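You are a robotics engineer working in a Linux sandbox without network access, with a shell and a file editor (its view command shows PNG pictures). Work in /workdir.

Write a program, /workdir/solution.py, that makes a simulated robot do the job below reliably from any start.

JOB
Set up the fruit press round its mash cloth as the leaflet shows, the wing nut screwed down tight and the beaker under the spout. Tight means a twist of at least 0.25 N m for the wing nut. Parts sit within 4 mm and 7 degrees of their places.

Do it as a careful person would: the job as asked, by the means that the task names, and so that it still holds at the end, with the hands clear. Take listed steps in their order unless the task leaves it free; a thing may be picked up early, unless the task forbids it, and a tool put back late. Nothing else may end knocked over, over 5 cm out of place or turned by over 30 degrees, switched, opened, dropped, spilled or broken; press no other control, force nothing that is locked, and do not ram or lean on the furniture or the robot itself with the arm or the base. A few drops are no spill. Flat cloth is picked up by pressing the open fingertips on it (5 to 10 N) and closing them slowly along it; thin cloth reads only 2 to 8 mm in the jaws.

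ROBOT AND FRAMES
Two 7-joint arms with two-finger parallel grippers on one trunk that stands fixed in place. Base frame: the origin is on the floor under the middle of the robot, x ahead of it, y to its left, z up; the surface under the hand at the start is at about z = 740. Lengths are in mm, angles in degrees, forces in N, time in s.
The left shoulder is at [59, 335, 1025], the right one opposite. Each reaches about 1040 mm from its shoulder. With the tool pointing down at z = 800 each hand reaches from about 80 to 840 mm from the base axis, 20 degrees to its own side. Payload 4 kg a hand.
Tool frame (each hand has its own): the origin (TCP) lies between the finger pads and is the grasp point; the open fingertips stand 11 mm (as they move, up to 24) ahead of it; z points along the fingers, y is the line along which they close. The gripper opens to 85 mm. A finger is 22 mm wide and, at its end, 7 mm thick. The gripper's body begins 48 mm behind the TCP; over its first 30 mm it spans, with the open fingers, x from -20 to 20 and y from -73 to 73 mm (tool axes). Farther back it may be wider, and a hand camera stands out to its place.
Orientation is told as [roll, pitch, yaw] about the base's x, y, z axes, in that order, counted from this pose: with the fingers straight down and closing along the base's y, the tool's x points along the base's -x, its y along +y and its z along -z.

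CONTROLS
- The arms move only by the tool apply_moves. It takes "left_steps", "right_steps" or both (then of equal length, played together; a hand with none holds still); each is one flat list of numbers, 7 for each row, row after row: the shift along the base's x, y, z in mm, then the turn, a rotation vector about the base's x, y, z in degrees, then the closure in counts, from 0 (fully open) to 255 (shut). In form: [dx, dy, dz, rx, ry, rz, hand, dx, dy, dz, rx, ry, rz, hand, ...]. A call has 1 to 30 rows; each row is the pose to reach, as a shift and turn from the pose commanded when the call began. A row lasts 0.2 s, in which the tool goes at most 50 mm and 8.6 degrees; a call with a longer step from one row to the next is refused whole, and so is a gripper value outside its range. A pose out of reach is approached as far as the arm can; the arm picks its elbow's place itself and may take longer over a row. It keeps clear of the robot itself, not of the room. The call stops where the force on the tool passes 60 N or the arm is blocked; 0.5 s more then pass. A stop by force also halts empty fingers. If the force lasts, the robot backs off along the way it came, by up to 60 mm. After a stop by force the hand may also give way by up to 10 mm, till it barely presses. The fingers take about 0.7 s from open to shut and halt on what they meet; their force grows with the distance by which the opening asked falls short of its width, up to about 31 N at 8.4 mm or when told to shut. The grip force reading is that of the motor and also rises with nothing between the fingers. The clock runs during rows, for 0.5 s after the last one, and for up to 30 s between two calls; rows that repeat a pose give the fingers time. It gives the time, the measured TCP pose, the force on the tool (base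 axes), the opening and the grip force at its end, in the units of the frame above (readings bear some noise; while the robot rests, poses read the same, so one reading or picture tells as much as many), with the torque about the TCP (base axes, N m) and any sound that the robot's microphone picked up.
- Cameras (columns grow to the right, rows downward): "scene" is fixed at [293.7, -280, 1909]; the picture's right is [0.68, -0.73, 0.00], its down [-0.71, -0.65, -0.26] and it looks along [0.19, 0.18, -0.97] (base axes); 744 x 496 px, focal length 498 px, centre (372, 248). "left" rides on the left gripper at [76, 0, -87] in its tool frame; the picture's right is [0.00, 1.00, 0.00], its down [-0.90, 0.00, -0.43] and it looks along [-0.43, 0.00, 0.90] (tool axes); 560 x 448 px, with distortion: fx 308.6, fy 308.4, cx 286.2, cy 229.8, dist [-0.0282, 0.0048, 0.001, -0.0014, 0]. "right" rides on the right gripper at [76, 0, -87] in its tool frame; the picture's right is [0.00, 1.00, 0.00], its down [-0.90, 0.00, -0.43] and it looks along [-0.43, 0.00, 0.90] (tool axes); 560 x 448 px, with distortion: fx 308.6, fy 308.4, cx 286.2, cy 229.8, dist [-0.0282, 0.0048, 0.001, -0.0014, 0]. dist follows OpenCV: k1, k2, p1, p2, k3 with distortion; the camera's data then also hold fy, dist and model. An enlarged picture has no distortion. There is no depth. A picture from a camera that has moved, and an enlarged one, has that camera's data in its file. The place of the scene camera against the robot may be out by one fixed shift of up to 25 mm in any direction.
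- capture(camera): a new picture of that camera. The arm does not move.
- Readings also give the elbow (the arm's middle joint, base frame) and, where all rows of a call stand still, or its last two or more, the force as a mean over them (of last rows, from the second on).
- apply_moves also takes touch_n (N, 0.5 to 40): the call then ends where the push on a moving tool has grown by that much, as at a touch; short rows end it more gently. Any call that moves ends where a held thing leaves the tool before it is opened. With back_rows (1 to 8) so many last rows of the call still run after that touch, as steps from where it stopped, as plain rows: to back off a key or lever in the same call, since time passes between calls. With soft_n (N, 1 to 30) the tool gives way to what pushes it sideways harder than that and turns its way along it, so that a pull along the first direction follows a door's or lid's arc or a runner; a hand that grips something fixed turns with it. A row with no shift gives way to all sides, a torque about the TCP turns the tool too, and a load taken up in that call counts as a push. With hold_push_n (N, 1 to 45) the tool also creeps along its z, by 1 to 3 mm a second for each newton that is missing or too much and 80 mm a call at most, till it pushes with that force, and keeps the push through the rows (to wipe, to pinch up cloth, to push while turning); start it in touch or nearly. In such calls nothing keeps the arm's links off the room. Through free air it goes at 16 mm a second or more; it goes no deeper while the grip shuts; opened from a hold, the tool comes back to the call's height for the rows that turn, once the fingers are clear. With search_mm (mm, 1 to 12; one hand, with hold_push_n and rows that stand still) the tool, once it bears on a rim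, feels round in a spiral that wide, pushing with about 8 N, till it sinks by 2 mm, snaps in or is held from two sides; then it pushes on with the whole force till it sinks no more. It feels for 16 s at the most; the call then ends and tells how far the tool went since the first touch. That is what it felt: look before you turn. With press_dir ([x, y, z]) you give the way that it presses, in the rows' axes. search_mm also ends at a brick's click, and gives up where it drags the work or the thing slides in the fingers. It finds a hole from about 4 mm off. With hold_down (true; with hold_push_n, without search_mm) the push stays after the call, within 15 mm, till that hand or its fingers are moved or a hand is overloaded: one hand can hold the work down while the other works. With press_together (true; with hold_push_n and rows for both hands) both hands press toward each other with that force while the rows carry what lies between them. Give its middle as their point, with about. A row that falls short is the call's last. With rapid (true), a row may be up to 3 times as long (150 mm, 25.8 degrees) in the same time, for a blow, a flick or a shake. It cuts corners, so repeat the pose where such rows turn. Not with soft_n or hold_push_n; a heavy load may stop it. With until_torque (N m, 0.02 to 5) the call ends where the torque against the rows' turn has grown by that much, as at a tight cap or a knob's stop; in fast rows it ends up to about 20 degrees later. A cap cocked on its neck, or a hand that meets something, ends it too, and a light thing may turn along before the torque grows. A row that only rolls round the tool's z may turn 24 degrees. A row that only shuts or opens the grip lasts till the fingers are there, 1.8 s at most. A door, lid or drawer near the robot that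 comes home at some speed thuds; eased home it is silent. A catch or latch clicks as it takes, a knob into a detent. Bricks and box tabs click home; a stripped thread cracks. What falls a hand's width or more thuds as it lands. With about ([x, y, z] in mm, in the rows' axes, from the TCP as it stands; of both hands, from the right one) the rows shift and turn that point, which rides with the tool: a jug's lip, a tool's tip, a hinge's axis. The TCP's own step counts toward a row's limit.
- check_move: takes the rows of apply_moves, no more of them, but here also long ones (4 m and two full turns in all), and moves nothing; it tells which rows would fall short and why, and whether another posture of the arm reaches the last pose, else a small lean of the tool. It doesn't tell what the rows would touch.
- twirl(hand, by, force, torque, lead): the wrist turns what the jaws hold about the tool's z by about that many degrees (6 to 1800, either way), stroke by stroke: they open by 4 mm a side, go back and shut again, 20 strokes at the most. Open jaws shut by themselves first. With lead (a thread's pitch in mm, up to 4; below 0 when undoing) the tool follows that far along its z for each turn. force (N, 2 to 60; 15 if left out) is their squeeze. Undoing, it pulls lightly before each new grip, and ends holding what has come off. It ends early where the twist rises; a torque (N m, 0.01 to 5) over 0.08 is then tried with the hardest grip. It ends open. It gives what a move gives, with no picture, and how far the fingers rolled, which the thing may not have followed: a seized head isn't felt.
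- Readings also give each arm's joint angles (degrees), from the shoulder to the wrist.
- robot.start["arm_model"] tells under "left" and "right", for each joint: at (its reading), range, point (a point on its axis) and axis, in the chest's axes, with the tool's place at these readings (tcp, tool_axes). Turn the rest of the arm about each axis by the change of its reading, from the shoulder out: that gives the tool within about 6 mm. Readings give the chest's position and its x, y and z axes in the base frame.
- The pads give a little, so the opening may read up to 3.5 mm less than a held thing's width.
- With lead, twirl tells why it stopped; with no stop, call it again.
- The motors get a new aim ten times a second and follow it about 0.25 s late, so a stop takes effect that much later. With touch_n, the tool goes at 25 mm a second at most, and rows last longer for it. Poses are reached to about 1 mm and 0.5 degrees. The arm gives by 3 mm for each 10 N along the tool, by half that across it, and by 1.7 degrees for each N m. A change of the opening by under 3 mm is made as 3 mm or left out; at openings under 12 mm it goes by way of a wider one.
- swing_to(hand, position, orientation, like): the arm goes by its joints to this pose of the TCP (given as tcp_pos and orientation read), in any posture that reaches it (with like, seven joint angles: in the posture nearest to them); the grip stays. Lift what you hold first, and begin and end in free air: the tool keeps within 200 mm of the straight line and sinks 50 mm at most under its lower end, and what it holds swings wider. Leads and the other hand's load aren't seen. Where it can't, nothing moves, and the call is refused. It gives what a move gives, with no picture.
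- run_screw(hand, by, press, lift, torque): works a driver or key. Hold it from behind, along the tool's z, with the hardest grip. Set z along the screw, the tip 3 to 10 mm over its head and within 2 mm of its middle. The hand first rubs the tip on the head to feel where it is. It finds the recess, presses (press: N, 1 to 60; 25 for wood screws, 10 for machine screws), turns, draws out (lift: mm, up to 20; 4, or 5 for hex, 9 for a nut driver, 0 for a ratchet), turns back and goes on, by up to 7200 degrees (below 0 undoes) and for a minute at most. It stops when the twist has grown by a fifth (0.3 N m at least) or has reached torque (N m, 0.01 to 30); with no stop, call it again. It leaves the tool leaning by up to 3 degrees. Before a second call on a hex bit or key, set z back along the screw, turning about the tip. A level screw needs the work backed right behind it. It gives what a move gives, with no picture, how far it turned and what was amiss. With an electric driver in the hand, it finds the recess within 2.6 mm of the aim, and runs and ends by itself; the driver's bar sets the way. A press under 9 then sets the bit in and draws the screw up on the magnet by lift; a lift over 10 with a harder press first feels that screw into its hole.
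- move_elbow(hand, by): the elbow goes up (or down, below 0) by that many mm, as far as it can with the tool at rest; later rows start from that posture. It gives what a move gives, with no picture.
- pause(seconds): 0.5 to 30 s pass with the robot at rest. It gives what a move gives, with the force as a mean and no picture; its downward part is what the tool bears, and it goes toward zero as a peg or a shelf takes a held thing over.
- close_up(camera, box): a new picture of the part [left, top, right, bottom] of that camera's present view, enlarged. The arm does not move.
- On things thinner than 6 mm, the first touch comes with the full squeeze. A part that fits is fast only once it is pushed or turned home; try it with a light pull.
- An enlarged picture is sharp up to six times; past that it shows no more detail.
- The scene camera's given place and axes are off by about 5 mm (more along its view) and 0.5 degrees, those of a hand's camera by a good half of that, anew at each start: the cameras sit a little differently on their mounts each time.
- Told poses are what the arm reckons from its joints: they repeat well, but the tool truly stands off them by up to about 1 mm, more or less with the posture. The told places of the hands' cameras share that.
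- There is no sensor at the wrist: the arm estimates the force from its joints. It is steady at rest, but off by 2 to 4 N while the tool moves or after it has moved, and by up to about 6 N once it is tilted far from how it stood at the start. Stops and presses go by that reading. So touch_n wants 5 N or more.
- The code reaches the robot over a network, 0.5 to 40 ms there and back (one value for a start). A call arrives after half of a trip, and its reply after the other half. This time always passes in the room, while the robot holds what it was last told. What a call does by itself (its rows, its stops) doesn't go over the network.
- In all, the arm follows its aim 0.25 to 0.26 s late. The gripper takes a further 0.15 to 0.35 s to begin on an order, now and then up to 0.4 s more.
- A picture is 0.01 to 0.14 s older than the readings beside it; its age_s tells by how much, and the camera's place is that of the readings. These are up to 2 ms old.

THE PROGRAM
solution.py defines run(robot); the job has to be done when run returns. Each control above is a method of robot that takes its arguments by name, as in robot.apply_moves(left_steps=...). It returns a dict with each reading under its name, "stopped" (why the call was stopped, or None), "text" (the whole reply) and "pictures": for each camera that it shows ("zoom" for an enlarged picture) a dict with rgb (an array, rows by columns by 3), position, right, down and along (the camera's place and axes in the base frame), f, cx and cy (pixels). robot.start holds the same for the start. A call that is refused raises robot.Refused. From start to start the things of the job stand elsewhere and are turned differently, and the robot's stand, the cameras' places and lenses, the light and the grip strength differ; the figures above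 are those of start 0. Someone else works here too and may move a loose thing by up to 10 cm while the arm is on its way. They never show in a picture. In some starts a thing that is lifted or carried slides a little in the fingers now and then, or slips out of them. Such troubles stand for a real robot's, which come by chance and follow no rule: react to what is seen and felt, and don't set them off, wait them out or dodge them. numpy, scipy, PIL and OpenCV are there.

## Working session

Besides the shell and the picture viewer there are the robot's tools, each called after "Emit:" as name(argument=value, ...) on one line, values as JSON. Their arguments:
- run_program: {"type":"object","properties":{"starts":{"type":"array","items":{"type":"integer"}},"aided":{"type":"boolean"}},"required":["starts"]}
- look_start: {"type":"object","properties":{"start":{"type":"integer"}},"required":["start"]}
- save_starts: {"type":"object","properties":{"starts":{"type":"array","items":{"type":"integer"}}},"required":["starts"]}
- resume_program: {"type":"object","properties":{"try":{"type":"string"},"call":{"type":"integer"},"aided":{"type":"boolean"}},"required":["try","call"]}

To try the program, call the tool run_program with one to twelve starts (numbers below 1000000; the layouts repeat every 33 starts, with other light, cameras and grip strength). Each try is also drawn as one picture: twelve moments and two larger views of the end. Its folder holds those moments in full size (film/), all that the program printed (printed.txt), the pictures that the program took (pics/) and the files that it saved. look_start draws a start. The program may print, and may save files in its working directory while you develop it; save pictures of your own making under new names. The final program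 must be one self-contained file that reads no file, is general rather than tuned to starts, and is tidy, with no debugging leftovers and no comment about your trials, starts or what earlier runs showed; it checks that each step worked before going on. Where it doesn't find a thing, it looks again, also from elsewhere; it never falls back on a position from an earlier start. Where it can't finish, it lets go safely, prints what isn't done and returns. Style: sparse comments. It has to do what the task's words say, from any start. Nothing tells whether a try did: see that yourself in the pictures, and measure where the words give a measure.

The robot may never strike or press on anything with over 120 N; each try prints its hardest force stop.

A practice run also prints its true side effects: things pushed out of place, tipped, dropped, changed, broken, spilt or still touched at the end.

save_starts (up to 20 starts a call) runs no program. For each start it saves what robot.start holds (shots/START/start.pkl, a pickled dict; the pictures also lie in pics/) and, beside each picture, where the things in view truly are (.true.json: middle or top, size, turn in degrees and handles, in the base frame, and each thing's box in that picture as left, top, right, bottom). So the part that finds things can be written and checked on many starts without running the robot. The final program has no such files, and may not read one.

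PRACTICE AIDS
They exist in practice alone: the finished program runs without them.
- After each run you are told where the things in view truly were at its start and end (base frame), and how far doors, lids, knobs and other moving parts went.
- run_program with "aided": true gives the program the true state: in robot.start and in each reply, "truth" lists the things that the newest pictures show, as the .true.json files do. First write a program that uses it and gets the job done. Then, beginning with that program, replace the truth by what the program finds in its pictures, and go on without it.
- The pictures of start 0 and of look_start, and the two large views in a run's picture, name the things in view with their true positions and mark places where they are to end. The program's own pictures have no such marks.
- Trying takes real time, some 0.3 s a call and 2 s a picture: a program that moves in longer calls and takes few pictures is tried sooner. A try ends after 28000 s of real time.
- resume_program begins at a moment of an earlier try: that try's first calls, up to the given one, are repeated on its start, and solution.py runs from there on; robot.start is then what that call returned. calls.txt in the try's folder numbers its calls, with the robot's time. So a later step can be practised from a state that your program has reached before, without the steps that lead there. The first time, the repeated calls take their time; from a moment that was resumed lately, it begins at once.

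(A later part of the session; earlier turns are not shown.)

```bash
cd /workdir && cat src/10_geom.py src/20_parts.py src/25_hand.py
```

```text
"""Sets up the fruit press: basket, staples, boards, blocks, plate, wing nut and beaker."""
import contextlib
import functools
import itertools
import re

import cv2
import numpy as np
from numpy.linalg import inv as inverse
from scipy.ndimage import map_coordinates
from scipy.sparse.csgraph import dijkstra
from scipy.spatial import ConvexHull, cKDTree
from scipy.spatial.transform import Rotation

TABLE = 740.0
FAR = 72.0
UP = np.array([0.0, 0.0, 1.0])
DOWNWARD = np.diag([-1.0, 1.0, -1.0])
np.set_printoptions(suppress=True, linewidth=200, precision=2)  # dev
note = print  # dev
sketch = mark = lambda *a, **k: None  # dev


# ---------------------------------------------------------------- poses (4 x 4, mm and degrees)

def unit(v):
    v = np.asarray(v, float)
    return v / np.maximum(np.linalg.norm(v, axis=-1, keepdims=True), 1e-12)


def shift(x=0.0, y=0.0, z=0.0):
    T = np.eye(4)
    T[:3, 3] = x, y, z
    return T


def turn(x=0.0, y=0.0, z=0.0):
    T = np.eye(4)
    T[:3, :3] = Rotation.from_rotvec([x, y, z], degrees=True).as_matrix()
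    return T


def apply(T, points):
    return np.asarray(points, float) @ T[:3, :3].T + T[:3, 3]


def difference(A, B):
    """Shift and rotation vector, in the base's axes, that take pose A to pose B."""
    return np.r_[B[:3, 3] - A[:3, 3], Rotation.from_matrix(B[:3, :3] @ A[:3, :3].T).as_rotvec(degrees=True)]


def moved(T, step):
    out = turn(*step[3:]) @ T
    out[:3, 3] = T[:3, 3] + step[:3]
    return out


def raised(T, dz):
    return shift(z=dz) @ T


def heading(T):
    return np.degrees(np.arctan2(T[1, 0], T[0, 0]))


def tilt(T):
    return np.degrees(np.arccos(np.clip(T[2, 2], -1, 1)))


def wrap(angle, period=360.0):
    return (angle + period / 2) % period - period / 2


def arc(radius, start=0.0, end=360.0, count=36, centre=(0.0, 0.0)):
    a = np.radians(np.linspace(start, end, count, endpoint=end - start != 360))
    return np.c_[radius * np.cos(a), radius * np.sin(a)] + centre


def rectangle(x0, x1, y0, y1):
    return np.array([[x0, y0], [x1, y0], [x1, y1], [x0, y1]], float)


# ---------------------------------------------------------------- shapes

class Shape:
    """A rigid thing: samples of its edges, for fitting, and convex solids, for hiding and outlines."""

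    def __init__(self, spacing=2.0):
        self.spacing = spacing
        self.rows, self.solids, self.paints = [], [], []

    def edge(self, a, b, n1, n2, soft=False):
        a, b = np.asarray(a, float), np.asarray(b, float)
        length = np.linalg.norm(b - a)
        count = max(1, int(round(length / self.spacing)))
        for s in (np.arange(count) + 0.5) / count:
            self.rows.append(np.r_[a + s * (b - a), unit(b - a), n1, n2, soft, length / count])

    def prism(self, outline, z0, z1, T=np.eye(4), paint=None, edges="tbs"):
        """Outline (anticlockwise; clockwise for a hole) drawn out along z, with top, bottom and side edges."""
        outline = np.asarray(outline, float)
        low, high = (apply(T, np.c_[outline, np.full(len(outline), z)]) for z in (z0, z1))
        axis = T[:3, 2]
        normals = unit(np.cross(np.roll(low, -1, 0) - low, axis))
        for i in range(len(outline)):
            j = (i + 1) % len(outline)
            if "t" in edges:
                self.edge(high[i], high[j], normals[i], axis)
            if "b" in edges:
                self.edge(low[i], low[j], normals[i], -axis)
            if "s" in edges:
                self.edge(low[j], high[j], normals[i], normals[j], normals[i] @ normals[j] > 0.9)
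        if paint:
            self.solid(np.r_[low, high], paint)

    def solid(self, corners, paint):
        self.solids.append(np.asarray(corners, float))
        self.paints.append(paint)

    def finish(self):
        rows = np.array(self.rows).reshape(-1, 14)
        self.points, self.tangents, self.n1, self.n2 = (rows[:, i:i + 3] for i in (0, 3, 6, 9))
        self.soft, self.lengths = rows[:, 12] > 0, rows[:, 13]
        planes = [np.unique(ConvexHull(s).equations.round(5), axis=0) for s in self.solids]
        self.planes = np.concatenate(planes)
        self.firsts = np.cumsum([0] + [len(p) for p in planes[:-1]])
        self.corners = np.concatenate(self.solids)
        ends = np.cumsum([len(s) for s in self.solids])
        self.parts = [slice(end - len(s), end) for end, s in zip(ends, self.solids)]
        self.low, self.high = self.corners.min(0), self.corners.max(0)
        self.middle = (self.low + self.high) / 2
        self.radius = np.linalg.norm(self.corners - self.middle, axis=1).max()
        return self

    def resting(self, pose):
        """The pose, turned like this one, in which the shape stands over the origin and touches z = 0."""
        return shift(*-apply(pose, self.middle)[:2], -apply(pose, self.corners)[:, 2].min()) @ pose

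    def hides(self, points, eye, margin=0.0):
        """Whether the solids, grown by margin, lie between these points and the eye (own frame)."""
        depth = points @ self.planes[:, :3].T + self.planes[:, 3] - margin
        rate = (eye - points) @ self.planes[:, :3].T
        t = -depth / np.where(np.abs(rate) < 1e-9, 1e-9, rate)
        enter = np.maximum.reduceat(np.where(rate <= -1e-9, t, 0.0), self.firsts, axis=1)
        leave = np.minimum.reduceat(np.where(rate > -1e-9, t, 1.0), self.firsts, axis=1)
        return (np.maximum(enter, 0) < np.minimum(leave, 1)).any(1)

    def field(self):
        """A grid of the distance to the solids, out to FAR, and its spacing."""
        step = max(1.5, self.radius / 65)
        grid = np.full(((self.high - self.low + 2 * FAR) / step).astype(int) + 2, FAR, np.float32)
        for corners, planes in zip(self.solids, np.split(self.planes.astype(np.float32), self.firsts[1:])):
            first, last = (corners.min(0) - self.low) // step, (corners.max(0) - self.low + 2 * FAR) // step + 1
            box = tuple(slice(int(a), int(b)) for a, b in zip(first, last))
            x, y, z = ((axis * step + low - FAR).astype(np.float32) for axis, low in zip(np.ogrid[box], self.low))
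            depth = functools.reduce(np.maximum, ((a * x + b * y) + (c * z + d) for a, b, c, d in planes))
            out = [np.maximum(np.maximum(c.min() - axis, axis - c.max()), 0) for axis, c in zip((x, y, z), corners.T)]
            beyond = np.sqrt(out[0] ** 2 + out[1] ** 2 + out[2] ** 2)
            grid[box] = np.minimum(grid[box], np.where(beyond > 0, np.maximum(depth, beyond), depth))
        return grid, step

    def distance(self, points):
        """A lower bound of the distance from the points (own frame) to the solids."""
        grid, step = self.field
        return map_coordinates(grid, ((points - self.low + FAR) / step).T, order=1, cval=FAR)

    def facing(self, eye):
        """Indices of the edge samples that an eye (own frame) can see."""
        sight = unit(eye - self.points)
        a, b = (sight * self.n1).sum(1), (sight * self.n2).sum(1)
        show = np.where(self.soft, a * b < 0, np.maximum(a, b) > 0.05)
        show &= np.abs((sight * self.tangents).sum(1)) < 0.97
        index = np.flatnonzero(show)
        lifted = self.points[index] + 0.3 * unit(self.n1[index] + self.n2[index])
        return index[~self.hides(lifted, eye, -0.05)]


# ---------------------------------------------------------------- the parts (z up, origin at the bottom)

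ON_EDGE = turn(x=90)
TRAY_FLOOR, CLOTH_TOP, SPINDLE_TOP = 78.0, 148.0, 246.0
LUG_HOLE, LUG_TOP = np.array([10.0, 76.0]), 84.0
NOTCH, BATTEN_TOP = 24.0, 26.0
BEAKER_SPOT = np.array([0.0, -126.0, 14.0])


def base_shape():
    """Origin on the spindle's axis; the spout points along -y."""
    shape = Shape(5.0)
    shape.prism(rectangle(-115, 115, -165, 110), 0, 12, paint="wood", edges="ts")
    shape.prism(rectangle(-113, 113, -163, 108), 0, 14, paint="wood", edges="")
    for angle in (90, 210, 330):
        shape.prism(rectangle(78, 112, -12, 12), 14, 18, turn(z=angle), "red", edges="")
        shape.prism(rectangle(74, 96, -8, 8), 18, 74, turn(z=angle), "red", edges="")
    shape.prism(arc(94, count=24), 73, TRAY_FLOOR, paint="red", edges="")
    outer, inner = arc(97, -85, 265, 25), arc(92, -85, 265, 25)
    for k in range(24):
        shape.prism([inner[k], outer[k], outer[k + 1], inner[k + 1]], TRAY_FLOOR, 93, paint="red", edges="")
    shape.prism(np.r_[arc(96.9, -85, 265, 61), arc(91.6, 265, -85, 61)], TRAY_FLOOR, 93, edges="t")
    shape.prism(rectangle(-9.5, 9.5, -112.5, -95), 75, 86, paint="red", edges="ts")
    shape.solid(np.r_[np.c_[arc(53.2, count=20), np.full(20, TRAY_FLOOR)], np.c_[arc(53.2, count=20), np.full(20, 138)],
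                      np.c_[arc(47, count=20), np.full(20, CLOTH_TOP)]], "cloth")
    shape.spacing = 2.0
    shape.prism(arc(6.9, count=24), CLOTH_TOP, SPINDLE_TOP - 3, paint="steel", edges="s")
    shape.prism(arc(5.2, count=16), SPINDLE_TOP - 3, SPINDLE_TOP + 0.4, paint="steel", edges="t")
    return shape.finish()


def basket_shape():
    """Origin on the basket's axis; the middle stave stands on +x."""
    shape = Shape(3.0)
    for k in range(-3, 4):
        shape.prism(rectangle(56.3, 63.1, -10.4, 10.4), 0, 92, turn(z=25.2 * k), "wood")
    hoop = arc(63.9, -86, 86, 15)
    for z0, z1 in ((12, 26), (69, 83)):
        for a, b in zip(hoop, hoop[1:]):
            shape.prism([0.98 * a, a, b, 0.98 * b], z0, z1, paint="steel", edges="")
            for z, way in ((z0, -UP), (z1, UP)):
                shape.edge(np.r_[a, z], np.r_[b, z], np.r_[unit(a + b), 0], way)
    shape.spacing = 1.5
    for k in (1, -1):
        add_lug(shape, shift(*LUG_HOLE * [1, k], LUG_TOP) @ turn(z=90 - 90 * k))
    return shape.finish()


def add_lug(shape, T=np.eye(4)):
    """Origin at the mouth of the hole; the lug points along +y."""
    shape.prism(rectangle(-8, 8, -11.5, 7.9), -10.8, 0, T, "steel")
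    shape.prism(arc(3.35, count=16)[::-1], -10.8, 0, T, edges="t")
    return shape


def add_bar(shape, z0, z1, notched_below, T):
    top = [(40, z1), (33.5, z1), (32, z1 - 3), (16, z1 - 3), (14.5, z1)]
    top += [(-x, z) for x, z in top[::-1]]
    bottom = [(-x, z0 + z1 - z) for x, z in top] if notched_below else [(-40, z0), (40, z0)]
    shape.prism(bottom + top, -7, 7, T @ ON_EDGE)
    shape.prism(rectangle(-40, 40, z0 + 3 * notched_below, z1 - 3), -7, 7, T @ ON_EDGE, "wood", edges="")
    for x0, x1 in ((-40, -33.5), (-14.5, 14.5), (33.5, 40)):
        shape.prism(rectangle(x0, x1, z0, z1), -7, 7, T @ ON_EDGE, "wood", edges="")


def board_shape():
    """Origin at the middle of the full disc; the round side is +x."""
    shape = Shape(2.0)
    rim = arc(55, -89.5, 89.5, 25)
    shape.prism(np.r_[rim, [(0.4, 8), (7.8, 8), (7.8, -8), (0.4, -8)]], 0, 11.8)
    shape.prism(arc(55, -81.8, 81.8, 15), 0, 11.8, paint="wood", edges="")
    for k in (1, -1):
        shape.prism(rectangle(0.4, 8, *sorted((8 * k, 54.5 * k))), 0, 11.8, paint="wood", edges="")
    add_bar(shape, 11.8, BATTEN_TOP, False, shift(NOTCH) @ turn(z=90))
    return shape.finish()


def block_shape():
    shape = Shape(1.5)
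    add_bar(shape, 0, 20, True, np.eye(4))
    return shape.finish()


def plate_shape():
    shape = Shape()
    shape.prism(arc(37, count=48), 0, 8, paint="red")
    shape.prism(arc(15, count=32), 8, 20, paint="red")
    shape.prism(arc(7.8, count=24)[::-1], 0, 20, edges="t")
    return shape.finish()


def nut_shape():
    shape = Shape(1.2)
    shape.prism(arc(13.8, count=32), 0, 18, paint="dark")
    shape.prism(arc(8.4, count=24)[::-1], 0, 18, edges="t")
    for angle in (0, 180):
        wing = [(12.5, 3.8), (35.4, 9.4), (39.5, 25.7), (31, 29.5), (12.5, 16)]
        shape.prism(wing, -3.85, 3.85, turn(z=angle) @ ON_EDGE, "dark")
    return shape.finish()


def staple_shape():
    """Origin under the middle of the head."""
    shape = Shape(0.8)
    side = [(1.8, 0), (3, 1.2), (3, 14.8), (1.8, 16)]
    shape.prism(side + [(-y, z) for y, z in side[::-1]], -14.8, 14.8, turn(z=90) @ ON_EDGE, "green")
    for x in (-10, 10):
        shape.prism(arc(2.0, count=16, centre=(x, 0)), -22, 0, paint="steel", edges="sb")
    return shape.finish()


def box_shape(outline, height, spacing=100.0):
    shape = Shape(spacing)
    shape.prism(outline, 0, height, paint="wood")
    return shape.finish()


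def beaker_shape():
    shape = Shape()
    shape.prism(arc(25), 0, 49.8, edges="bs")
    shape.prism(arc(25), 0, 3, paint="white", edges="")
    ring = arc(1, count=18)
    for a, b in zip(ring, np.roll(ring, -1, 0)):
        shape.prism([22 * a, 25 * a, 25 * b, 22 * b], 3, 49.8, paint="white", edges="")
        shape.prism([21.9 * a, 25.8 * a, 25.8 * b, 21.9 * b], 49.8, 52.5, paint="blue", edges="")
    shape.prism(arc(25.8), 49.8, 52.5, edges="tb")
    shape.prism(arc(21.9)[::-1], 49.8, 52.5, edges="t")
    return shape.finish()


def leaflet_shape():
    """Origin at the middle of the sheet's lower edge; it leans back along +x."""
    shape = Shape(8.0)
    shape.prism(rectangle(0, 3, -212, 212), 0, 299, turn(y=30), "paper")
    return shape.finish()


class Kind:
    """A sort of thing: its shape, telling colours, the turn after which it looks the same, and its count.

    Its bed is the turn that lays it on its side, for those that can wait like that.
    """

    def __init__(self, name, shape, paints, period, count, least_area, least_score=0.3, bed=np.eye(4)):
        self.name, self.shape, self.paints, self.bed = name, shape, paints, bed
        self.period, self.count, self.least_area, self.least_score = period, count, least_area, least_score

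    def marks(self):
        """The corners of the solids that have its telling colours."""
        return np.concatenate([s for s, paint in zip(self.shape.solids, self.shape.paints) if paint in self.paints])


BASE = Kind("press base", base_shape(), ["red", "wood"], 360, 1, 6000, 0.12)
LEAFLET = Kind("leaflet", leaflet_shape(), ["paper"], 360, 1, 15000, 0.12)
BASKET = Kind("basket half", basket_shape(), ["wood"], 360, 2, 1200, 0.22, turn(y=90))
HOLDER = Kind("staple block", box_shape(rectangle(-58, 58, -20, 20), 30, 2.5), ["wood"], 180, 1, 2000, 0.4)
BOARD = Kind("half board", board_shape(), ["wood"], 360, 2, 2000)
BLOCK = Kind("notched block", block_shape(), ["wood"], 180, 4, 500, 0.24, ON_EDGE)
PLATE = Kind("pressure plate", plate_shape(), ["red"], 15, 1, 1500)
BEAKER = Kind("beaker", beaker_shape(), ["blue"], 15, 1, 40, 0.2, turn(x=89))
NUT = Kind("wing nut", nut_shape(), ["dark"], 180, 1, 300, 0.15, ON_EDGE)
STAPLE = Kind("staple", staple_shape(), ["green"], 180, 2, 60, 0.2, ON_EDGE)
LUG = Kind("lug", add_lug(Shape(0.8)).finish(), [], 360, 0, 0)
UNSEEN = Kind("whatever stands on the table", box_shape(rectangle(380, 1200, -800, 800), 265), [], 360, 0, 0)
LOOSE = (BASKET, HOLDER, BOARD, PLATE, BLOCK, BEAKER, NUT)


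class Thing:
    def __init__(self, kind, pose):
        self.kind, self.shape, self.pose = kind, kind.shape, pose
        self.place, self.bad_grips = None, []

    @property
    def middle(self):
        return apply(self.pose, self.shape.middle)

    @property
    def toppled(self):
        return min(tilt(self.pose @ same) for same in likenesses(self.kind)) > 25


def likenesses(kind):
    """The turns of a part after which it looks the same."""
    turns = [turn(z=yaw) for yaw in range(0, 360, kind.period)]
    flip = shift(z=kind.shape.high[2]) @ turn(x=180)
    return turns + [T @ flip for T in turns] if kind in (BLOCK, HOLDER) else turns


# ---------------------------------------------------------------- the robot's own geometry

SHOULDER = np.array([60.0, 330.0, 1024.7])
UPPER_ARM, FOREARM, HAND_LENGTH = 421.0, 314.3, 309.5
LENS = np.array([76.0, 0.0, -87.0])
LENS_TILT = 25.5
OPEN = 85.2
SIDES = {"left": 1, "right": -1}


def fingertip(gap):
    """How far the fingertips stand ahead of the TCP at this opening."""
    return np.sqrt(57.0 ** 2 - (37.0 - (OPEN - gap) / 2) ** 2) - 32.4


def finger_outlines(gap):
    """Outlines in the tool's (y, z), with their half widths along x, of one finger's pieces."""
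    y, z = gap / 2, fingertip(gap)
    swing = np.radians(45.0 * (OPEN - gap) / OPEN - 7)
    knuckle = np.array([30.6 + 31.7 * np.cos(swing), -83.0 + 31.7 * np.sin(swing)])
    joint = np.array([y + 6.0, z - 44.0])
    return [(rectangle(y, y + 7, z - 37.5, z), 11.0),
            (rectangle(y + 7, y + 13.5, z - 42, z - 6.5), 8.5),
            (np.array([(y + 13.5, z - 39), (y + 13.5, z - 54), (y + 28, z - 54), (y + 28, z - 44.5)]), 13.5),
            (np.r_[arc(6.5, count=8, centre=(y + 25, z - 50)), arc(6.5, count=8, centre=knuckle)], 13.5),
            (np.r_[arc(6.0, count=8, centre=joint), arc(6.0, count=8, centre=(13, -77))], 15.5)]


@functools.lru_cache(maxsize=None)
def gripper_shape(gap):
    """The fingers as the hand's own camera sees them."""
    shape = Shape(1.5)
    for side in (0, 180):
        frame = turn(z=side) @ turn(z=90) @ turn(x=90)
        for outline, half in finger_outlines(gap):
            shape.prism(outline, -half, half, frame, "dark", edges="")
    shape.prism(rectangle(-20, 20, -38, 38), -100, -48, paint="dark", edges="")
    return shape.finish()


@functools.lru_cache(maxsize=None)
def gripper_balls(gap):
    """Balls (x, y, z, radius) in the tool's frame that stand for the hand, its camera and the wrist."""
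    balls = []
    for outline, half in finger_outlines(gap):
        ring = outline[ConvexHull(outline).vertices]
        for a, b in zip(ring, np.roll(ring, -1, 0)):
            for s in np.arange(0, 1, 1 / np.ceil(np.linalg.norm(b - a) / 8)):
                y, z = a + s * (b - a)
                balls += [(x, k * y, z, 0) for x in (-half, 0, half) for k in (1, -1)]
    for z, width, half in ((-54, 18, 13.5), (-66, 27, 13.5), (-78, 35, 13.5), (-92, 32, 10)):
        balls += [(x, y, z, 6) for x in (-half, half) for y in np.linspace(-width, width, 7)]
    balls += [(x, y, -108, 9) for x, y in arc(29, count=12)]
    balls += [(-44, y, z, 13) for y in (-7, 7) for z in (-93, -116)]
    balls += [(82, 0, -100, 22), (55, 0, -116, 9), (60, -22, -160, 28), (60, 22, -160, 28)]
    balls += [(0, 0, -z, 42) for z in range(140, 320, 28)]
    return np.array(balls, float)


def posture(side, poses):
    """Wrist distance, the last three joint angles and the elbow for these tool poses, elbow up."""
    mirror = np.array([1.0, side, 1.0])
    axes = poses[..., :3, :3] * mirror[:, None] * mirror
    wrist = poses[..., :3, 3] * mirror - HAND_LENGTH * axes[..., 2] - SHOULDER
    span = np.linalg.norm(wrist, axis=-1)
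    out = unit(wrist)
    rise = unit(UP - out[..., 2:] * out)
    cos = np.clip((UPPER_ARM ** 2 + span ** 2 - FOREARM ** 2) / (2 * UPPER_ARM * span), -1, 1)[..., None]
    elbow = UPPER_ARM * (cos * out + np.sqrt(1 - cos ** 2) * rise)
    fore, hinge = unit(wrist - elbow), np.cross(rise, out)
    local = np.stack([np.cross(hinge, fore), hinge, fore], -2) @ (axes * [-1, -1, 1])
    roll = np.degrees(np.arctan2(local[..., 1, 2], local[..., 0, 2]))
    bend = np.degrees(np.arccos(np.clip(local[..., 2, 2], -1, 1)))
    spin = np.degrees(np.arctan2(local[..., 2, 1], -local[..., 2, 0]))
    return span, roll, bend, spin, (elbow + SHOULDER) * mirror


def strain(side, poses, in_passing=False):
    """Zero for a pose that comes easily to the arm, one at the edge of what it should be asked."""
    span, roll, bend, spin, _ = posture(side, poses)
    terms = [np.interp(span, (660, 718, 726, 729, 800), (0, 0.9, 1, 1.12, 3)), (310 - span) / 40,
             (bend - 100) / 12, (35 - bend) / 20, (np.abs(roll) - 70) / 35]
    if in_passing:
        return np.maximum(np.max(terms, axis=0), 0) / 1.12
    return np.maximum(np.max(terms + [(np.abs(spin) - 140) / 27], axis=0), 0)


def bearing(side, position):
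    return np.degrees(np.arctan2(position[..., 1] - side * SHOULDER[1], position[..., 0] - SHOULDER[0]))


def to_course(side, pose, last_joint=None):
    """Position, spin and lean of a pose; the spin counts from the wrist's stop, so blends never cross it."""
    pointing = pose[:3, 2]
    lean = Rotation.from_rotvec(unit(np.cross(-UP, pointing)) * np.arccos(np.clip(-pointing[2], -1, 1)))
    yaw = heading(lean.inv().as_matrix() @ pose[:3, :3] @ DOWNWARD)
    rough = 180 - side * (posture(side, pose)[3] if last_joint is None else last_joint)
    spin = rough + wrap(yaw - bearing(side, pose[:3, 3]) - rough)
    return np.r_[pose[:3, 3], spin, (lean.as_rotvec(degrees=True) @ turn(z=yaw)[:3, :3])[:2]]


def from_course(side, courses):
    courses = np.atleast_2d(courses)
    yaw = courses[:, 3] + bearing(side, courses[:, :3])
    turns = (Rotation.from_rotvec(yaw[:, None] * UP, degrees=True)
             * Rotation.from_rotvec(np.c_[courses[:, 4:], np.zeros(len(courses))], degrees=True))
    poses = np.tile(np.eye(4), (len(courses), 1, 1))
    poses[:, :3, :3] = turns.as_matrix() @ DOWNWARD
    poses[:, :3, 3] = courses[:, :3]
    return poses


def tool_pose(position, yaw, pitch=0.0):
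    pose = shift(*position) @ turn(z=yaw) @ turn(y=pitch)
    pose[:3, :3] = pose[:3, :3] @ DOWNWARD
    return pose


def viewpoint(target, distance, yaw, elevation, above_centre=8.0):
    """The tool pose whose camera looks at the target from this distance, heading and elevation."""
    pose = tool_pose((0, 0, 0), yaw, LENS_TILT - 90 + elevation - above_centre)
    eye = target - distance * (turn(z=yaw) @ turn(y=elevation))[:3, 0]
    pose[:3, 3] = eye - pose[:3, :3] @ LENS
    return pose
```

```bash
cd /workdir && cat src/30_view.py src/35_fit.py
```

```text
# ---------------------------------------------------------------- pictures

def ramp(x, low, high):
    return np.clip((x - low) / (high - low), 0, 1)


def contrast(change):
    """The size of a change of colour, with hue counting for more than brightness."""
    grey = change.mean(-1, keepdims=True)
    return np.sqrt(grey[..., 0] ** 2 + 2.0 * ((change - grey) ** 2).sum(-1))


class Camera:
    """What has been learnt of a camera: how it sits on its mount, where the tool is, and its colour cast."""

    def __init__(self):
        self.mount, self.tool_offsets, self.casts = np.eye(4), [], []

    @property
    def tool(self):
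        first = self.tool_offsets[0]
        return moved(first, np.mean([difference(first, offset) for offset in self.tool_offsets[:8]], 0))


class View:
    """A picture and the pose of its camera, whose axes are right, down and along."""

    def __init__(self, picture, camera, enlarged=False):
        self.camera, self.enlarged = camera, enlarged
        self.rgb = np.asarray(picture["rgb"])
        self.height, self.width = self.rgb.shape[:2]
        self.told = np.eye(4)
        axes = np.array([picture[k] for k in ("right", "down", "along")], float).T
        self.told[:3, :3] = Rotation.from_matrix(axes).as_matrix()
        self.told[:3, 3] = picture["position"]
        self.focal = np.array([picture["f"], picture.get("fy", picture["f"])], float)
        self.centre = np.array([picture["cx"], picture["cy"]], float)
        self.dist = picture.get("dist")
        self.tones = cv2.GaussianBlur(self.rgb.astype(np.float32) + 4, (0, 0), 0.8)
        self.screens, self.edge_cache = [], {}

    @property
    def pose(self):
        return self.told @ self.camera.mount

    @property
    def eye(self):
        return self.pose[:3, 3]

    def project(self, points):
        local = apply(inverse(self.pose), points)
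        x, y = np.moveaxis(local[..., :2] / np.maximum(local[..., 2:], 1.0), -1, 0)
        if self.dist is not None:
            k1, k2, p1, p2, k3 = self.dist
            r2 = np.minimum(x * x + y * y, 3.0)
            g = 1 + r2 * (k1 + r2 * (k2 + r2 * k3))
            x, y = (x * g + 2 * p1 * x * y + p2 * (r2 + 2 * x * x), y * g + p1 * (r2 + 2 * y * y) + 2 * p2 * x * y)
        return np.stack([x, y], -1) * self.focal + self.centre

    def scale(self, point):
        """Pixels to the millimetre at this point."""
        return self.focal[0] / max((point - self.eye) @ self.pose[:3, 2], 30.0)

    def ray(self, pixel):
        """The direction in which this pixel looks."""
        aim = np.array(pixel, float)
        for _ in range(3):
            ray = self.pose[:3, :3] @ np.r_[(aim - self.centre) / self.focal, 1]
            aim += pixel - self.project(self.eye + 100 * ray)
        return unit(ray)

    def at_height(self, pixel, z):
        """The point at this height that shows in this pixel."""
        ray = self.ray(pixel)
        return self.eye + ray * (z - self.eye[2]) / min(ray[2], -1e-3)

    def inside(self, pixels, border=2):
        return ((pixels > border) & (pixels < [self.width - border, self.height - border])).all(-1)

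    def read(self, image, pixels):
        grid = (pixels - 0.5).astype(np.float32)
        return cv2.remap(image, grid[..., 0], grid[..., 1], cv2.INTER_LINEAR, borderMode=cv2.BORDER_REPLICATE)

    def hidden(self, points, screens):
        out = np.zeros(len(points), bool)
        for shape, pose, margin in screens:
            back = inverse(pose)
            local, eye = apply(back, points), apply(back, self.eye)
            sight = eye - local
            along = np.clip(((shape.middle - local) * sight).sum(1) / (sight * sight).sum(1), 0, 1)
            near = np.linalg.norm(local + along[:, None] * sight - shape.middle, axis=1) < shape.radius + margin
            near &= ~out
            if near.any():
                out[near] = shape.hides(local[near], eye, margin)
        return out

    def visible(self, shape, pose, screens=()):
        index = shape.facing(apply(inverse(pose), self.eye))
        points = apply(pose, shape.points[index])
        ahead = (points - self.eye) @ self.pose[:3, 2] > 20
        keep = ahead & self.inside(self.project(points))
        index, points = index[keep], points[keep]
        return index[~self.hidden(points, list(screens) + self.screens)]

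    def profiles(self, shape, pose, index, reach):
        """Pixels and normals of these edge samples, and contrast and brightness across each, pixel by pixel."""
        points = apply(pose, shape.points[index])
        pixels = self.project(points)
        along = unit(self.project(points + 0.5 * shape.tangents[index] @ pose[:3, :3].T) - pixels)
        across = along[:, ::-1] * [1, -1]
        grid = pixels[:, None] + np.arange(-reach - 1, reach + 2)[:, None] * across[:, None]
        tones = sum(self.read(self.tones, grid + s * along[:, None]) for s in (-1.5, 0, 1.5)) / 3
        return pixels, across, contrast((tones[:, 2:] - tones[:, :-2]) / 2), tones[:, 1:-1].mean(2)

    def edge_maps(self, tolerance):
        """For eight directions, how surely (out of 255) an edge runs that way within this many pixels."""
        if 0 not in self.edge_cache:
            dx, dy = (cv2.Sobel(np.sqrt(self.tones), cv2.CV_32F, *order) / 8 for order in ((1, 0), (0, 1)))
            angles = np.arange(8, dtype=np.float32) * np.float32(np.pi / 8)
            strength = np.array([contrast(dy * np.cos(a) - dx * np.sin(a)) for a in angles])
            sureness = ramp(strength, 0.08, 0.6) * (strength / (strength.max(0) + 1e-6)) ** 6
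            self.edge_cache[0] = (255 * sureness).astype(np.uint8)
        if tolerance not in self.edge_cache:
            disc = cv2.getStructuringElement(cv2.MORPH_ELLIPSE, (2 * tolerance + 1,) * 2)
            self.edge_cache[tolerance] = np.array([cv2.GaussianBlur(cv2.dilate(m, disc), (0, 0), 0.6 * tolerance)
                                                   for m in self.edge_cache[0]])
        return self.edge_cache[tolerance]

    def learn_cast(self):
        """The table's colour, taken from the bluer part of what lies at its height."""
        grid = np.mgrid[400:800:8, -500:500:8, TABLE:TABLE + 1].reshape(3, -1).T
        grid = grid[self.inside(self.project(grid))]
        grid = grid[~self.hidden(grid, self.screens)]
        if len(grid) > 200:
            tones = self.read(cv2.blur(self.rgb, (5, 5)), self.project(grid)[None])[0] + 8.0
            warmth = tones[:, 0] / tones[:, 2]
            low, high = np.percentile(warmth, [10, 40])
            self.camera.casts.append(np.median(tones[(warmth >= low) & (warmth <= high)], 0))

    def colours(self):
        """For each paint, how likely each pixel is to show it."""
        smooth = cv2.GaussianBlur(self.rgb.astype(np.float32), (0, 0), 0.6) + 8
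        tones = np.log(smooth / np.median(self.camera.casts, 0).astype(np.float32))
        light, rg, gb = tones.mean(2), tones[..., 0] - tones[..., 1], tones[..., 1] - tones[..., 2]
        red = ramp(rg - gb, 0.2, 0.4)
        green = ramp(-rg, 0.1, 0.25) * ramp(gb, 0.05, 0.2)
        bleached = 0.14 * ramp(smooth.max(2), 215, 255)
        wood = ramp(rg + gb + bleached, 0.27, 0.45) * (1 - red) * (1 - green)
        blue = ramp(-rg - gb, 0.1, 0.3)
        plain = (1 - red) * (1 - green) * (1 - wood) * (1 - blue)
        table = (plain > 0.5) & (np.abs(light) < 0.45)
        light = light - (np.median(light[table]) if table.any() else 0)
        share, around, hue = (cv2.blur(plain * image, (91, 91)) for image in (1, light, rg))
        shade = np.minimum(around / (share + 0.01), 0) - light
        warmer = ramp(cv2.GaussianBlur(plain * (rg - hue / (share + 0.01)), (0, 0), 1.2), 0.004, 0.022)
        dark = plain * (0.55 * ramp(shade, 0.2, 0.55) * (1 - warmer) + warmer * ramp(shade, -0.1, 0.2))
        return dict(red=red, green=green, wood=wood, blue=blue, dark=dark,
                    paper=np.maximum(ramp(light, 0.1, 0.3), red + wood))

    def paint(self, shape, pose, canvas, inks, scale=1.0, corner=(0, 0)):
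        """Fills the outline of each solid on the canvas with its ink, the lowest first."""
        points = apply(pose, shape.corners)
        depths = (points - self.eye) @ self.pose[:3, 2]
        pixels = ((self.project(points) - corner) * scale - 0.5).clip(-4000, 4000)
        pixels = np.round(pixels * 16).astype(np.int32)
        for k in np.argsort([points[part, 2].mean() for part in shape.parts]):
            part = shape.parts[k]
            if depths[part].max() > 25:
                cv2.fillConvexPoly(canvas, cv2.convexHull(pixels[part][depths[part] > 5]), inks[k], shift=4)
        return canvas

    def clear_of(self, screens, paints=None):
        """One where neither the fingers nor these things show; with paints, only what looks like those counts."""
        free = np.ones((self.height, self.width), np.uint8)
        for shape, pose, _ in sorted(screens, key=lambda screen: screen[1][2, 3]):
            self.paint(shape, pose, free, [int(bool(paints) and paint not in (*paints, "paper", "cloth"))
                                           for paint in shape.paints])
        for shape, pose, _ in self.screens:
            self.paint(shape, pose, free, [0] * len(shape.parts))
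        return cv2.erode(free, np.ones((5, 5), np.uint8)).astype(np.float32)

    def blobs(self, paint, free):
        """Middle, longer side and area, in pixels, of each patch of this paint."""
        marked = (self.colours[paint] * free > 0.5).astype(np.uint8)
        marked = cv2.morphologyEx(marked, cv2.MORPH_CLOSE, np.ones((5, 5), np.uint8))
        return [(np.array([left + width / 2, top + height / 2]), max(width, height), area)
                for left, top, width, height, area in cv2.connectedComponentsWithStats(marked)[2][1:] if area > 10]


# ---------------------------------------------------------------- fitting shapes to pictures

ON_TABLE = np.array([8, 8, 0.1, 0.03, 0.03, 8])
ANYHOW = np.array([8, 8, 8, 10, 10, 10])
SURENESS = 0.1  # mm: one picture never places a thing better than this, however many edges it shows


def edge_pull(view, shape, pose, index, blur):
    """How far each edge sample is from an edge of the picture, its weight, and how that changes as it moves."""
    points = apply(pose, shape.points[index])
    scale = view.scale(apply(pose, shape.middle))
    blur = max(blur * scale, 0.9)
    reach = int(2.2 * blur + 3)
    pixels, across, strength, brightness = view.profiles(shape, pose, index, reach)
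    before, middle, after = strength[:, :-2], strength[:, 1:-1], strength[:, 2:]
    peaks = np.where((middle >= before) & (middle > after), ramp(middle / np.sqrt(brightness[:, 1:-1]), 0.12, 1.2), 0)
    offsets = np.arange(1 - reach, reach) + np.clip(
        0.5 * (before - after) / np.minimum(before - 2 * middle + after, -1e-6), -0.5, 0.5)
    votes = np.sqrt(peaks) * np.exp(-0.5 * (offsets / blur) ** 2)
    best = np.arange(len(index)), votes.argmax(1)
    trust = votes[best] ** 2 / (votes.sum(1) + 0.05)
    length = np.minimum(shape.lengths[index] * scale / 10, 1)
    weights = trust * length / (0.15 + 0.25 * blur ** 2 + (0.15 * scale) ** 2)
    weights /= 1 + weights.sum() * (SURENESS * scale) ** 2
    slopes = np.stack([((view.project(points + 0.05 * e) - pixels) * across).sum(1) for e in np.eye(3)], 1) / 0.05
    return offsets[best], weights, slopes, points, votes[best]


def twist_rows(slopes, points, frame):
    return np.c_[slopes @ frame[:3, :3], np.radians(np.cross(points - frame[:3, 3], slopes)) @ frame[:3, :3]]


def nudge(frame, twist):
    """The motion that shifts and turns things along and about the axes of this frame."""
    return frame @ moved(np.eye(4), twist) @ inverse(frame)


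def refine(views, things, spread, screens, frame, reach=3.0, twist=np.zeros(6)):
    """The motion, within spread along the frame's axes, that fits these things' edges best, and the fit."""
    for step, blur in enumerate(np.r_[np.geomspace(reach, 0.35, 6), 0.35]):
        motion = nudge(frame, twist)
        if step in (0, 3):
            seen = [(view, thing, view.visible(thing.shape, motion @ thing.pose, screens + screens_of(things, thing)))
                    for view in views for thing in things]
        normal, target, votes = np.diag(1 / spread ** 2), -twist / spread ** 2, []
        for view, thing, index in seen:
            if len(index) > 3:
                offsets, weights, slopes, points, vote = edge_pull(view, thing.shape, motion @ thing.pose, index, blur)
                rows = twist_rows(slopes, points, shift(*(frame[:3, :3] @ twist[:3])) @ frame)
                normal, target = normal + rows.T @ (rows * weights[:, None]), target + rows.T @ (weights * offsets)
                votes.append(vote)
        if not votes:
            return np.eye(4), 0.0
        twist = twist + np.linalg.solve(normal, target)
    return nudge(frame, twist), np.concatenate(votes).mean()


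def settle(views, thing, screens, spread=ON_TABLE, reach=3.0):
    """Fits a thing that lies still to the views; tells how well its edges fit."""
    frame = shift(*thing.middle)
    motion, fit = refine(views, [thing], spread, screens, frame, reach)
    thing.pose = motion @ thing.pose
    return fit


def sweep(views, shape, poses, axes, extent, step, screens):
    """Of these poses, shifted by up to extent along two axes, the one whose edges fit the views best."""
    offsets = np.arange(-extent, extent + 0.1, step)
    shifts = np.stack(np.meshgrid(offsets, offsets), -1).reshape(-1, 2) @ axes
    found = []
    for pose in poses:
        total, count = np.zeros(len(shifts)), 20
        for view in views:
            index = view.visible(shape, pose, screens)
            index = index[::1 + len(index) // 200]
            if len(index):
                points = apply(pose, shape.points[index])
                along = view.project(points + 0.5 * shape.tangents[index] @ pose[:3, :3].T) - view.project(points)
                ways = np.round(np.arctan2(along[:, 1], along[:, 0]) * 8 / np.pi).astype(int) % 8
                maps = view.edge_maps(int(np.clip(0.6 * step * view.scale(apply(pose, shape.middle)), 1, 8)))
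                pixels = view.project(points + shifts[:, None]).clip(0, [view.width - 1, view.height - 1]).astype(int)
                total, count = total + maps[ways, pixels[..., 1], pixels[..., 0]].sum(1), count + len(index)
        found.append((total.max() / count, shift(*shifts[total.argmax()]) @ pose))
    return max(found, key=lambda entry: entry[0])[1]


def sweep_table(views, thing, screens, extent, angle, step=2.0):
    about = shift(*thing.middle)
    poses = [nudge(about, [0, 0, 0, 0, 0, yaw]) @ thing.pose for yaw in range(-angle, angle + 1, 6)]
    thing.pose = sweep(views, thing.shape, poses, np.eye(3)[:2], extent, step, screens)


def calibrate(views, things, slack=0.0):
    """Fits the cameras' mounts together with the poses of the things, which may show up to slack out of place."""
    cameras = list(dict.fromkeys(view.camera for view in views))
< truncated lines 286-294 >
...ose[:3, 3]))
    spread = np.r_[np.tile([3, 3, 5, 0.4, 0.4, 0.4], len(cameras)), np.tile(ON_TABLE, len(things))]
    total = np.zeros(len(spread))
    for step, blur in enumerate((2.5, 3.0, 2.5, 2.0, 1.5, 1.0, 0.7, 0.5, 0.35, 0.35)):
        normal, target = np.diag(1 / spread ** 2), -total / spread ** 2
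        frames = [shift(*thing.pose[:3, 3]) for thing in things]
        for view, k, index, lead in seen:
            lead = lead * (step == 0)
            offsets, weights, slopes, points, _ = edge_pull(view, things[k].shape, shift(*lead) @ things[k].pose, index, blur)
            rows = np.c_[-twist_rows(slopes, points, view.pose), twist_rows(slopes, points, frames[k])]
            columns = (6 * np.array([[cameras.index(view.camera)], [len(cameras) + k]]) + np.arange(6)).ravel()
            normal[np.ix_(columns, columns)] += rows.T @ (rows * weights[:, None])
            target[columns] += rows.T @ (weights * (offsets + slopes @ lead))
        changes = np.linalg.solve(normal, target)
        total += changes
        for camera, change in zip(cameras, changes.reshape(-1, 6)):
            camera.mount = camera.mount @ moved(np.eye(4), change)
        for thing, frame, change in zip(things, frames, changes.reshape(-1, 6)[len(cameras):]):
            thing.pose = nudge(frame, change) @ thing.pose


def screens_of(things, but=None):
    return [(thing.shape, thing.pose, 0.3) for thing in things if thing is not but]


# ---------------------------------------------------------------- finding things by colour and outline

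class Patch:
    """The part of a view round some pixels, shrunk so that outlines can be matched against it quickly."""

    def __init__(self, view, kind, free, pixel, scale, slack=0.0):
        self.view, self.kind = view, kind
        self.scale = min(1.0, 40 / (kind.shape.radius * scale))
        self.half = int(1.45 * kind.shape.radius * scale * self.scale) + 6
        self.slack = int(slack * self.scale)
        size = 2 * (self.half + self.slack)
        warp = np.c_[np.eye(2) * self.scale, size / 2 - 0.5 + (0.5 - np.asarray(pixel)) * self.scale]

        def cut(image):
            return cv2.warpAffine(cv2.GaussianBlur(image, (0, 0), 0.4 / self.scale), warp, (size, size))

        self.pixel, self.free = np.asarray(pixel), cut(free)
        self.maps = {paint: cut(view.colours[paint] * free) for paint in kind.paints}

    def masks(self, pose):
        inks = [1 + (self.kind.paints.index(p) + 1 if p in self.kind.paints else 0) for p in self.kind.shape.paints]
        canvas = np.zeros((2 * self.half,) * 2, np.uint8)
        corner = self.view.project(apply(pose, self.kind.shape.middle)) - self.half / self.scale
        self.view.paint(self.kind.shape, pose, canvas, inks, self.scale, corner)
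        near = cv2.dilate((canvas > 0).astype(np.float32), np.ones((3, 3), np.uint8))
        ring = cv2.dilate(near, np.ones((7, 7), np.uint8)) - near
        return [(canvas == k + 2).astype(np.float32) for k in range(len(self.kind.paints))], ring

    def match(self, pose):
        """The best score that this pose reaches when shifted, and the pixel at which its middle then shows."""
        masks, ring = self.masks(pose)
        area = sum(mask.sum() for mask in masks) + 1e-6
        score = sum(cv2.matchTemplate(2 * self.maps[paint] - self.free, mask, cv2.TM_CCORR)
                    for paint, mask in zip(self.kind.paints, masks)) / area
        score -= cv2.matchTemplate(sum(self.maps.values()), ring, cv2.TM_CCORR) / (ring.sum() + 1e-6)
        _, best, _, place = cv2.minMaxLoc(score)
        return best, self.pixel + (np.array(place) - self.slack) / self.scale

    def best_upright(self, middle, yaws):
        """Score, heading and middle of the best match of an upright thing near this middle."""
        score, pixel, yaw = max(((*self.match(centred(self.kind, middle, turn(z=yaw))), yaw) for yaw in yaws),
                                key=lambda found: found[0])
        return score, yaw, self.view.at_height(pixel, middle[2])


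def centred(kind, middle, orientation):
    return shift(*middle) @ orientation @ shift(*-kind.shape.middle)


def colour_fit(views, kind, pose, screens):
    """How well the colours in and round the outline fit, and in how many whole views that was seen."""
    middle, total, count = apply(pose, kind.shape.middle), 0.0, 0.0
    marks = apply(pose, 0.8 * kind.marks + 0.2 * kind.marks.mean(0))
    for view in views:
        if (middle - view.eye) @ view.pose[:3, 2] > 40 and view.inside(view.project(middle), -60):
            in_front = [screen for screen in screens if view.hidden(marks, [screen]).mean() > 0.15]
            free = view.clear_of(in_front) * view.clear_of(screens, kind.paints)
            patch = Patch(view, kind, free, view.project(middle), view.scale(middle))
            masks, ring = patch.masks(pose)
            shown = sum((mask * patch.free).sum() for mask in masks)
            if shown > 3:
                inside = sum((mask * patch.maps[paint]).sum() for paint, mask in zip(kind.paints, masks)) / shown
                outside = (ring * sum(patch.maps.values())).sum() / max((ring * patch.free).sum(), 0.3 * ring.sum())
                share = (shown / sum(mask.sum() for mask in masks)) ** 2
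                total, count = total + share * (inside - outside), count + share
    return total / max(count, 1e-6), count


def within_bounds(point):
    return 280 < point[0] < 1100 and abs(point[1]) < 800 and TABLE - 15 < point[2] < TABLE + 260


def sightings(view, kind, screens):
    """Scores and poses of the likeliest upright place of this kind in each patch of its colour."""
    free = view.clear_of(screens)
    for pixel, length, area in view.blobs(kind.paints[0], free):
        middle = view.at_height(pixel, TABLE + kind.shape.middle[2])
        scale = view.scale(middle)
        if within_bounds(middle) and area > kind.least_area * scale ** 2:
            size = kind.shape.radius * scale
            patch = Patch(view, kind, free, pixel, scale, max(length / 2 - 0.4 * size, 0.7 * size))
            score, yaw, middle = patch.best_upright(middle, range(0, kind.period, 15))
            if score > 0.15:
                score, yaw, middle = patch.best_upright(middle, range(yaw - 9, yaw + 10, 3))
                yield score, centred(kind, middle, turn(z=yaw))


def merit(views, thing, screens, edges):
    """A score for a find, from the fit of its edges and of its colours."""
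    colours, shown = colour_fit(views, thing.kind, thing.pose, screens)
    note(f"  {thing.kind.name} {thing.middle.round()} {heading(thing.pose):.0f} t{tilt(thing.pose):.0f} e{edges:.2f} c{colours:.2f} n{shown:.1f}")  # dev
    return edges * colours * min(shown / 0.5, 1)


def find(views, kind, count, known):
    """Up to count things of this kind that stand on the table in these views, besides the known ones."""
    found = []
    while len(found) < count:
        screens, scored = screens_of(known + found), []
        seen = [sighting for view in views for sighting in sightings(view, kind, screens)]
        for _, pose in sorted(seen, key=lambda sighting: -sighting[0])[:10 * count]:
            if not any(alike(kind, pose, other.pose) for _, other in scored):
                thing = Thing(kind, pose)
                if kind is NUT:
                    sweep_table(views, thing, screens, 14, 24)
                edges = settle(views, thing, screens, reach=2 if kind is NUT else 5)
                scored.append((merit(views, thing, screens, edges), thing))
        before = len(found)
        for score, thing in sorted(scored, key=lambda entry: -entry[0]):
            if score > kind.least_score and len(found) < count and not any(overlap(thing, t) for t in known + found):
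                found.append(thing)
        if len(found) == before:
            break
    return found


def crossing(eyes, rays, guess):
    """The point nearest to these lines of sight; along lines that all run one way, the guess decides."""
    across = np.eye(3) - np.asarray(rays)[:, :, None] * np.asarray(rays)[:, None]
    pull = np.einsum("nij,nj->i", across, eyes)
    return np.linalg.solve(across.sum(0) + 1e-3 * np.eye(3), pull + 1e-3 * np.asarray(guess))


def stray_points(views, kind, screens, near):
    """Points at which the kind's colour shows though no known thing accounts for it, the likeliest first."""
    seen = []
    for view in views:
        for pixel, _, area in view.blobs(kind.paints[0], view.clear_of(screens, kind.paints)):
            low = view.at_height(pixel, TABLE + 10)
            if 0.5 * kind.least_area < area / view.scale(low) ** 2 < 8 * kind.shape.radius ** 2:
                seen.append((view.eye, view.ray(pixel), low))
    eyes, rays, lows = np.reshape(seen, (-1, 3, 3)).transpose(1, 0, 2)
    pairs = [[i, j] for i, j in itertools.combinations(range(len(seen)), 2) if (eyes[i] != eyes[j]).any()]
    points = list(filter(within_bounds, [*lows, *(crossing(eyes[k], rays[k], lows[k[0]]) for k in pairs)]))

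    def support(point):
        misses = np.linalg.norm(np.cross(point - eyes, rays), axis=1) / (0.3 * kind.shape.radius + 2)
        return np.exp(-misses ** 2).sum() - np.linalg.norm((point - near)[:2]) / 300 - (point[2] - TABLE) / 250

    apart = []
    for point in sorted(points, key=support, reverse=True):
        if all(np.linalg.norm((point - other)[:2]) > kind.shape.radius + 25 for other in apart):
            apart.append(point)
    return apart


def orientations(kind):
    for slope in np.arange(0, 181, 22.5):
        count = max(1, round(16 * np.sin(np.radians(slope))))
        for yaw, spin in itertools.product(np.arange(count) * 360 / count, np.arange(0, kind.period, 22.5)):
            yield turn(z=yaw) @ turn(x=slope) @ turn(z=spin)


def stray_poses(views, kind, point, screens):
    """Poses near this point, turned any way, whose outlines suit the colours in the views."""
    patches = [Patch(view, kind, view.clear_of(screens, kind.paints), view.project(point), view.scale(point),
                     kind.shape.radius * view.scale(point)) for view in views]

    def placed(middle, orientation):
        scores, pixels = zip(*(patch.match(centred(kind, middle, orientation)) for patch in patches))
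        eyes, rays = [view.eye for view in views], [view.ray(pixel) for view, pixel in zip(views, pixels)]
        middle = crossing(eyes, rays, middle)
        miss = np.linalg.norm(np.cross(middle - eyes, rays), axis=1).mean()
        return np.mean(scores) - miss / kind.shape.radius, middle, orientation

    starts = []
    for found in sorted((placed(point, T) for T in orientations(kind)), key=lambda found: -found[0]):
        if len(starts) < 12 and not any(alike(kind, found[2], other[2], np.inf, 35) for other in starts):
            starts.append(found)
    for found in starts:
        for angle in (12, 8, 5, 3):
            steps = angle * np.r_[np.zeros((1, 3)), np.eye(3), -np.eye(3)]
            found = max((placed(found[1], turn(*step) @ found[2]) for step in steps), key=lambda found: found[0])
        yield centred(kind, *found[1:])


def gap_under(thing, known):
    points = apply(thing.pose, thing.shape.points)
    gaps = [other.shape.distance(apply(inverse(other.pose), points)).min() for other in known]
    return min(points[:, 2].min() - TABLE, *gaps)


def squared(thing, known):
    """A copy of a thing with its steepest axis upright, let down on what is under it."""
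    axis = thing.pose[:3, np.abs(thing.pose[2, :3]).argmax()]
    righting = np.degrees(np.arccos(min(abs(axis[2]), 1))) * unit(np.cross(axis * np.sign(axis[2]), UP))
    pivot = shift(*apply(thing.pose, thing.kind.marks.mean(0)))
    copy = Thing(thing.kind, nudge(pivot, [0, 0, 0, *righting]) @ thing.pose)
    gap = gap_under(copy, known)
    copy.pose = raised(copy.pose, -gap * (abs(gap) < 6))
    return copy


def find_stray(views, kind, point, known, likely):
    """A list with the thing of this kind that lies near this point, any way up or in one of the likely poses."""
    screens, whole = screens_of(known), [view for view in views if not view.enlarged]
    options = [(Thing(kind, pose), ON_TABLE, 1.2) for pose in likely]
    for pose in stray_poses(whole, kind, point, screens):
        thing = Thing(kind, pose)
        settle(views, thing, screens, ANYHOW, 0.06 * kind.shape.radius + 0.5)
        square = squared(thing, known)
        aslant = np.linalg.norm(difference(thing.pose, square.pose)[3:]) > 4
        options += [option for option in [(square, ON_TABLE, 1.2)] + [(thing, ANYHOW, 1.0)] * int(aslant)
                    if -5 < gap_under(option[0], known) < 4]
    best, found = 0.5 * kind.least_score, []
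    for thing, spread, favour in options:
        edges = settle(views, thing, screens, spread, 2)
        score = favour * edges * merit(whole, thing, screens, edges)
        if score > best and (kind is STAPLE or not any(overlap(thing, other) for other in known)):
            thing.pose = min((thing.pose @ same for same in likenesses(kind)), key=tilt)
            best, found = score, [thing]
    return found


def find_leaflet(views, known):
    """The leaflet, by the foot of its sheet in a plan of the table pieced together from the views."""
    grid = np.moveaxis(np.mgrid[620:1120:4, -800:800:4, TABLE:TABLE + 1][..., 0], 0, -1)
    total, count = np.zeros(grid.shape[:2]), 0.5
    for view in views:
        pixels = view.project(grid)
        free = view.read(view.clear_of(screens_of(known)), pixels) * view.inside(pixels)
        total, count = total + free * (2 * view.read(view.colours["paper"], pixels) - 1), count + free
    plan = (total / count).astype(np.float32)
    pattern = np.zeros((61, 141), np.float32)
    pattern[24:36, 9:132] = -1
    pattern[30:36, 17:124] = 1
    found = []
    for yaw in range(-30, 31, 2):
        turned = cv2.warpAffine(pattern, cv2.getRotationMatrix2D((70, 30), yaw, 1), pattern.shape[::-1])
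        scores = cv2.filter2D(plan, -1, turned, borderType=cv2.BORDER_CONSTANT)
        place = grid[np.unravel_index(scores.argmax(), scores.shape)]
        found.append((scores.max(), shift(*place) @ turn(z=yaw)))
    leaflet = Thing(LEAFLET, max(found, key=lambda entry: entry[0])[1])
    fit = settle(views, leaflet, screens_of(known), reach=7)
    note(f"  leaflet {leaflet.pose[:2, 3].round()} {heading(leaflet.pose):.0f} {max(f[0] for f in found):.0f} e{fit:.2f}")  # dev
    return [leaflet] if fit > 0.3 else []


def alike(kind, a, b, distance=10, angle=12):
    middle = shift(*kind.shape.middle)
    steps = [difference(a @ same @ middle, b @ middle) for same in likenesses(kind)]
    return any(np.linalg.norm(s[:3]) < distance and np.linalg.norm(s[3:]) < angle for s in steps)


def overlap(a, b):
    return any((y.shape.distance(apply(inverse(y.pose) @ x.pose, x.shape.points)) < -1).mean() > 0.04
               for x, y in ((a, b), (b, a))) or a.kind is b.kind and alike(a.kind, a.pose, b.pose)
```

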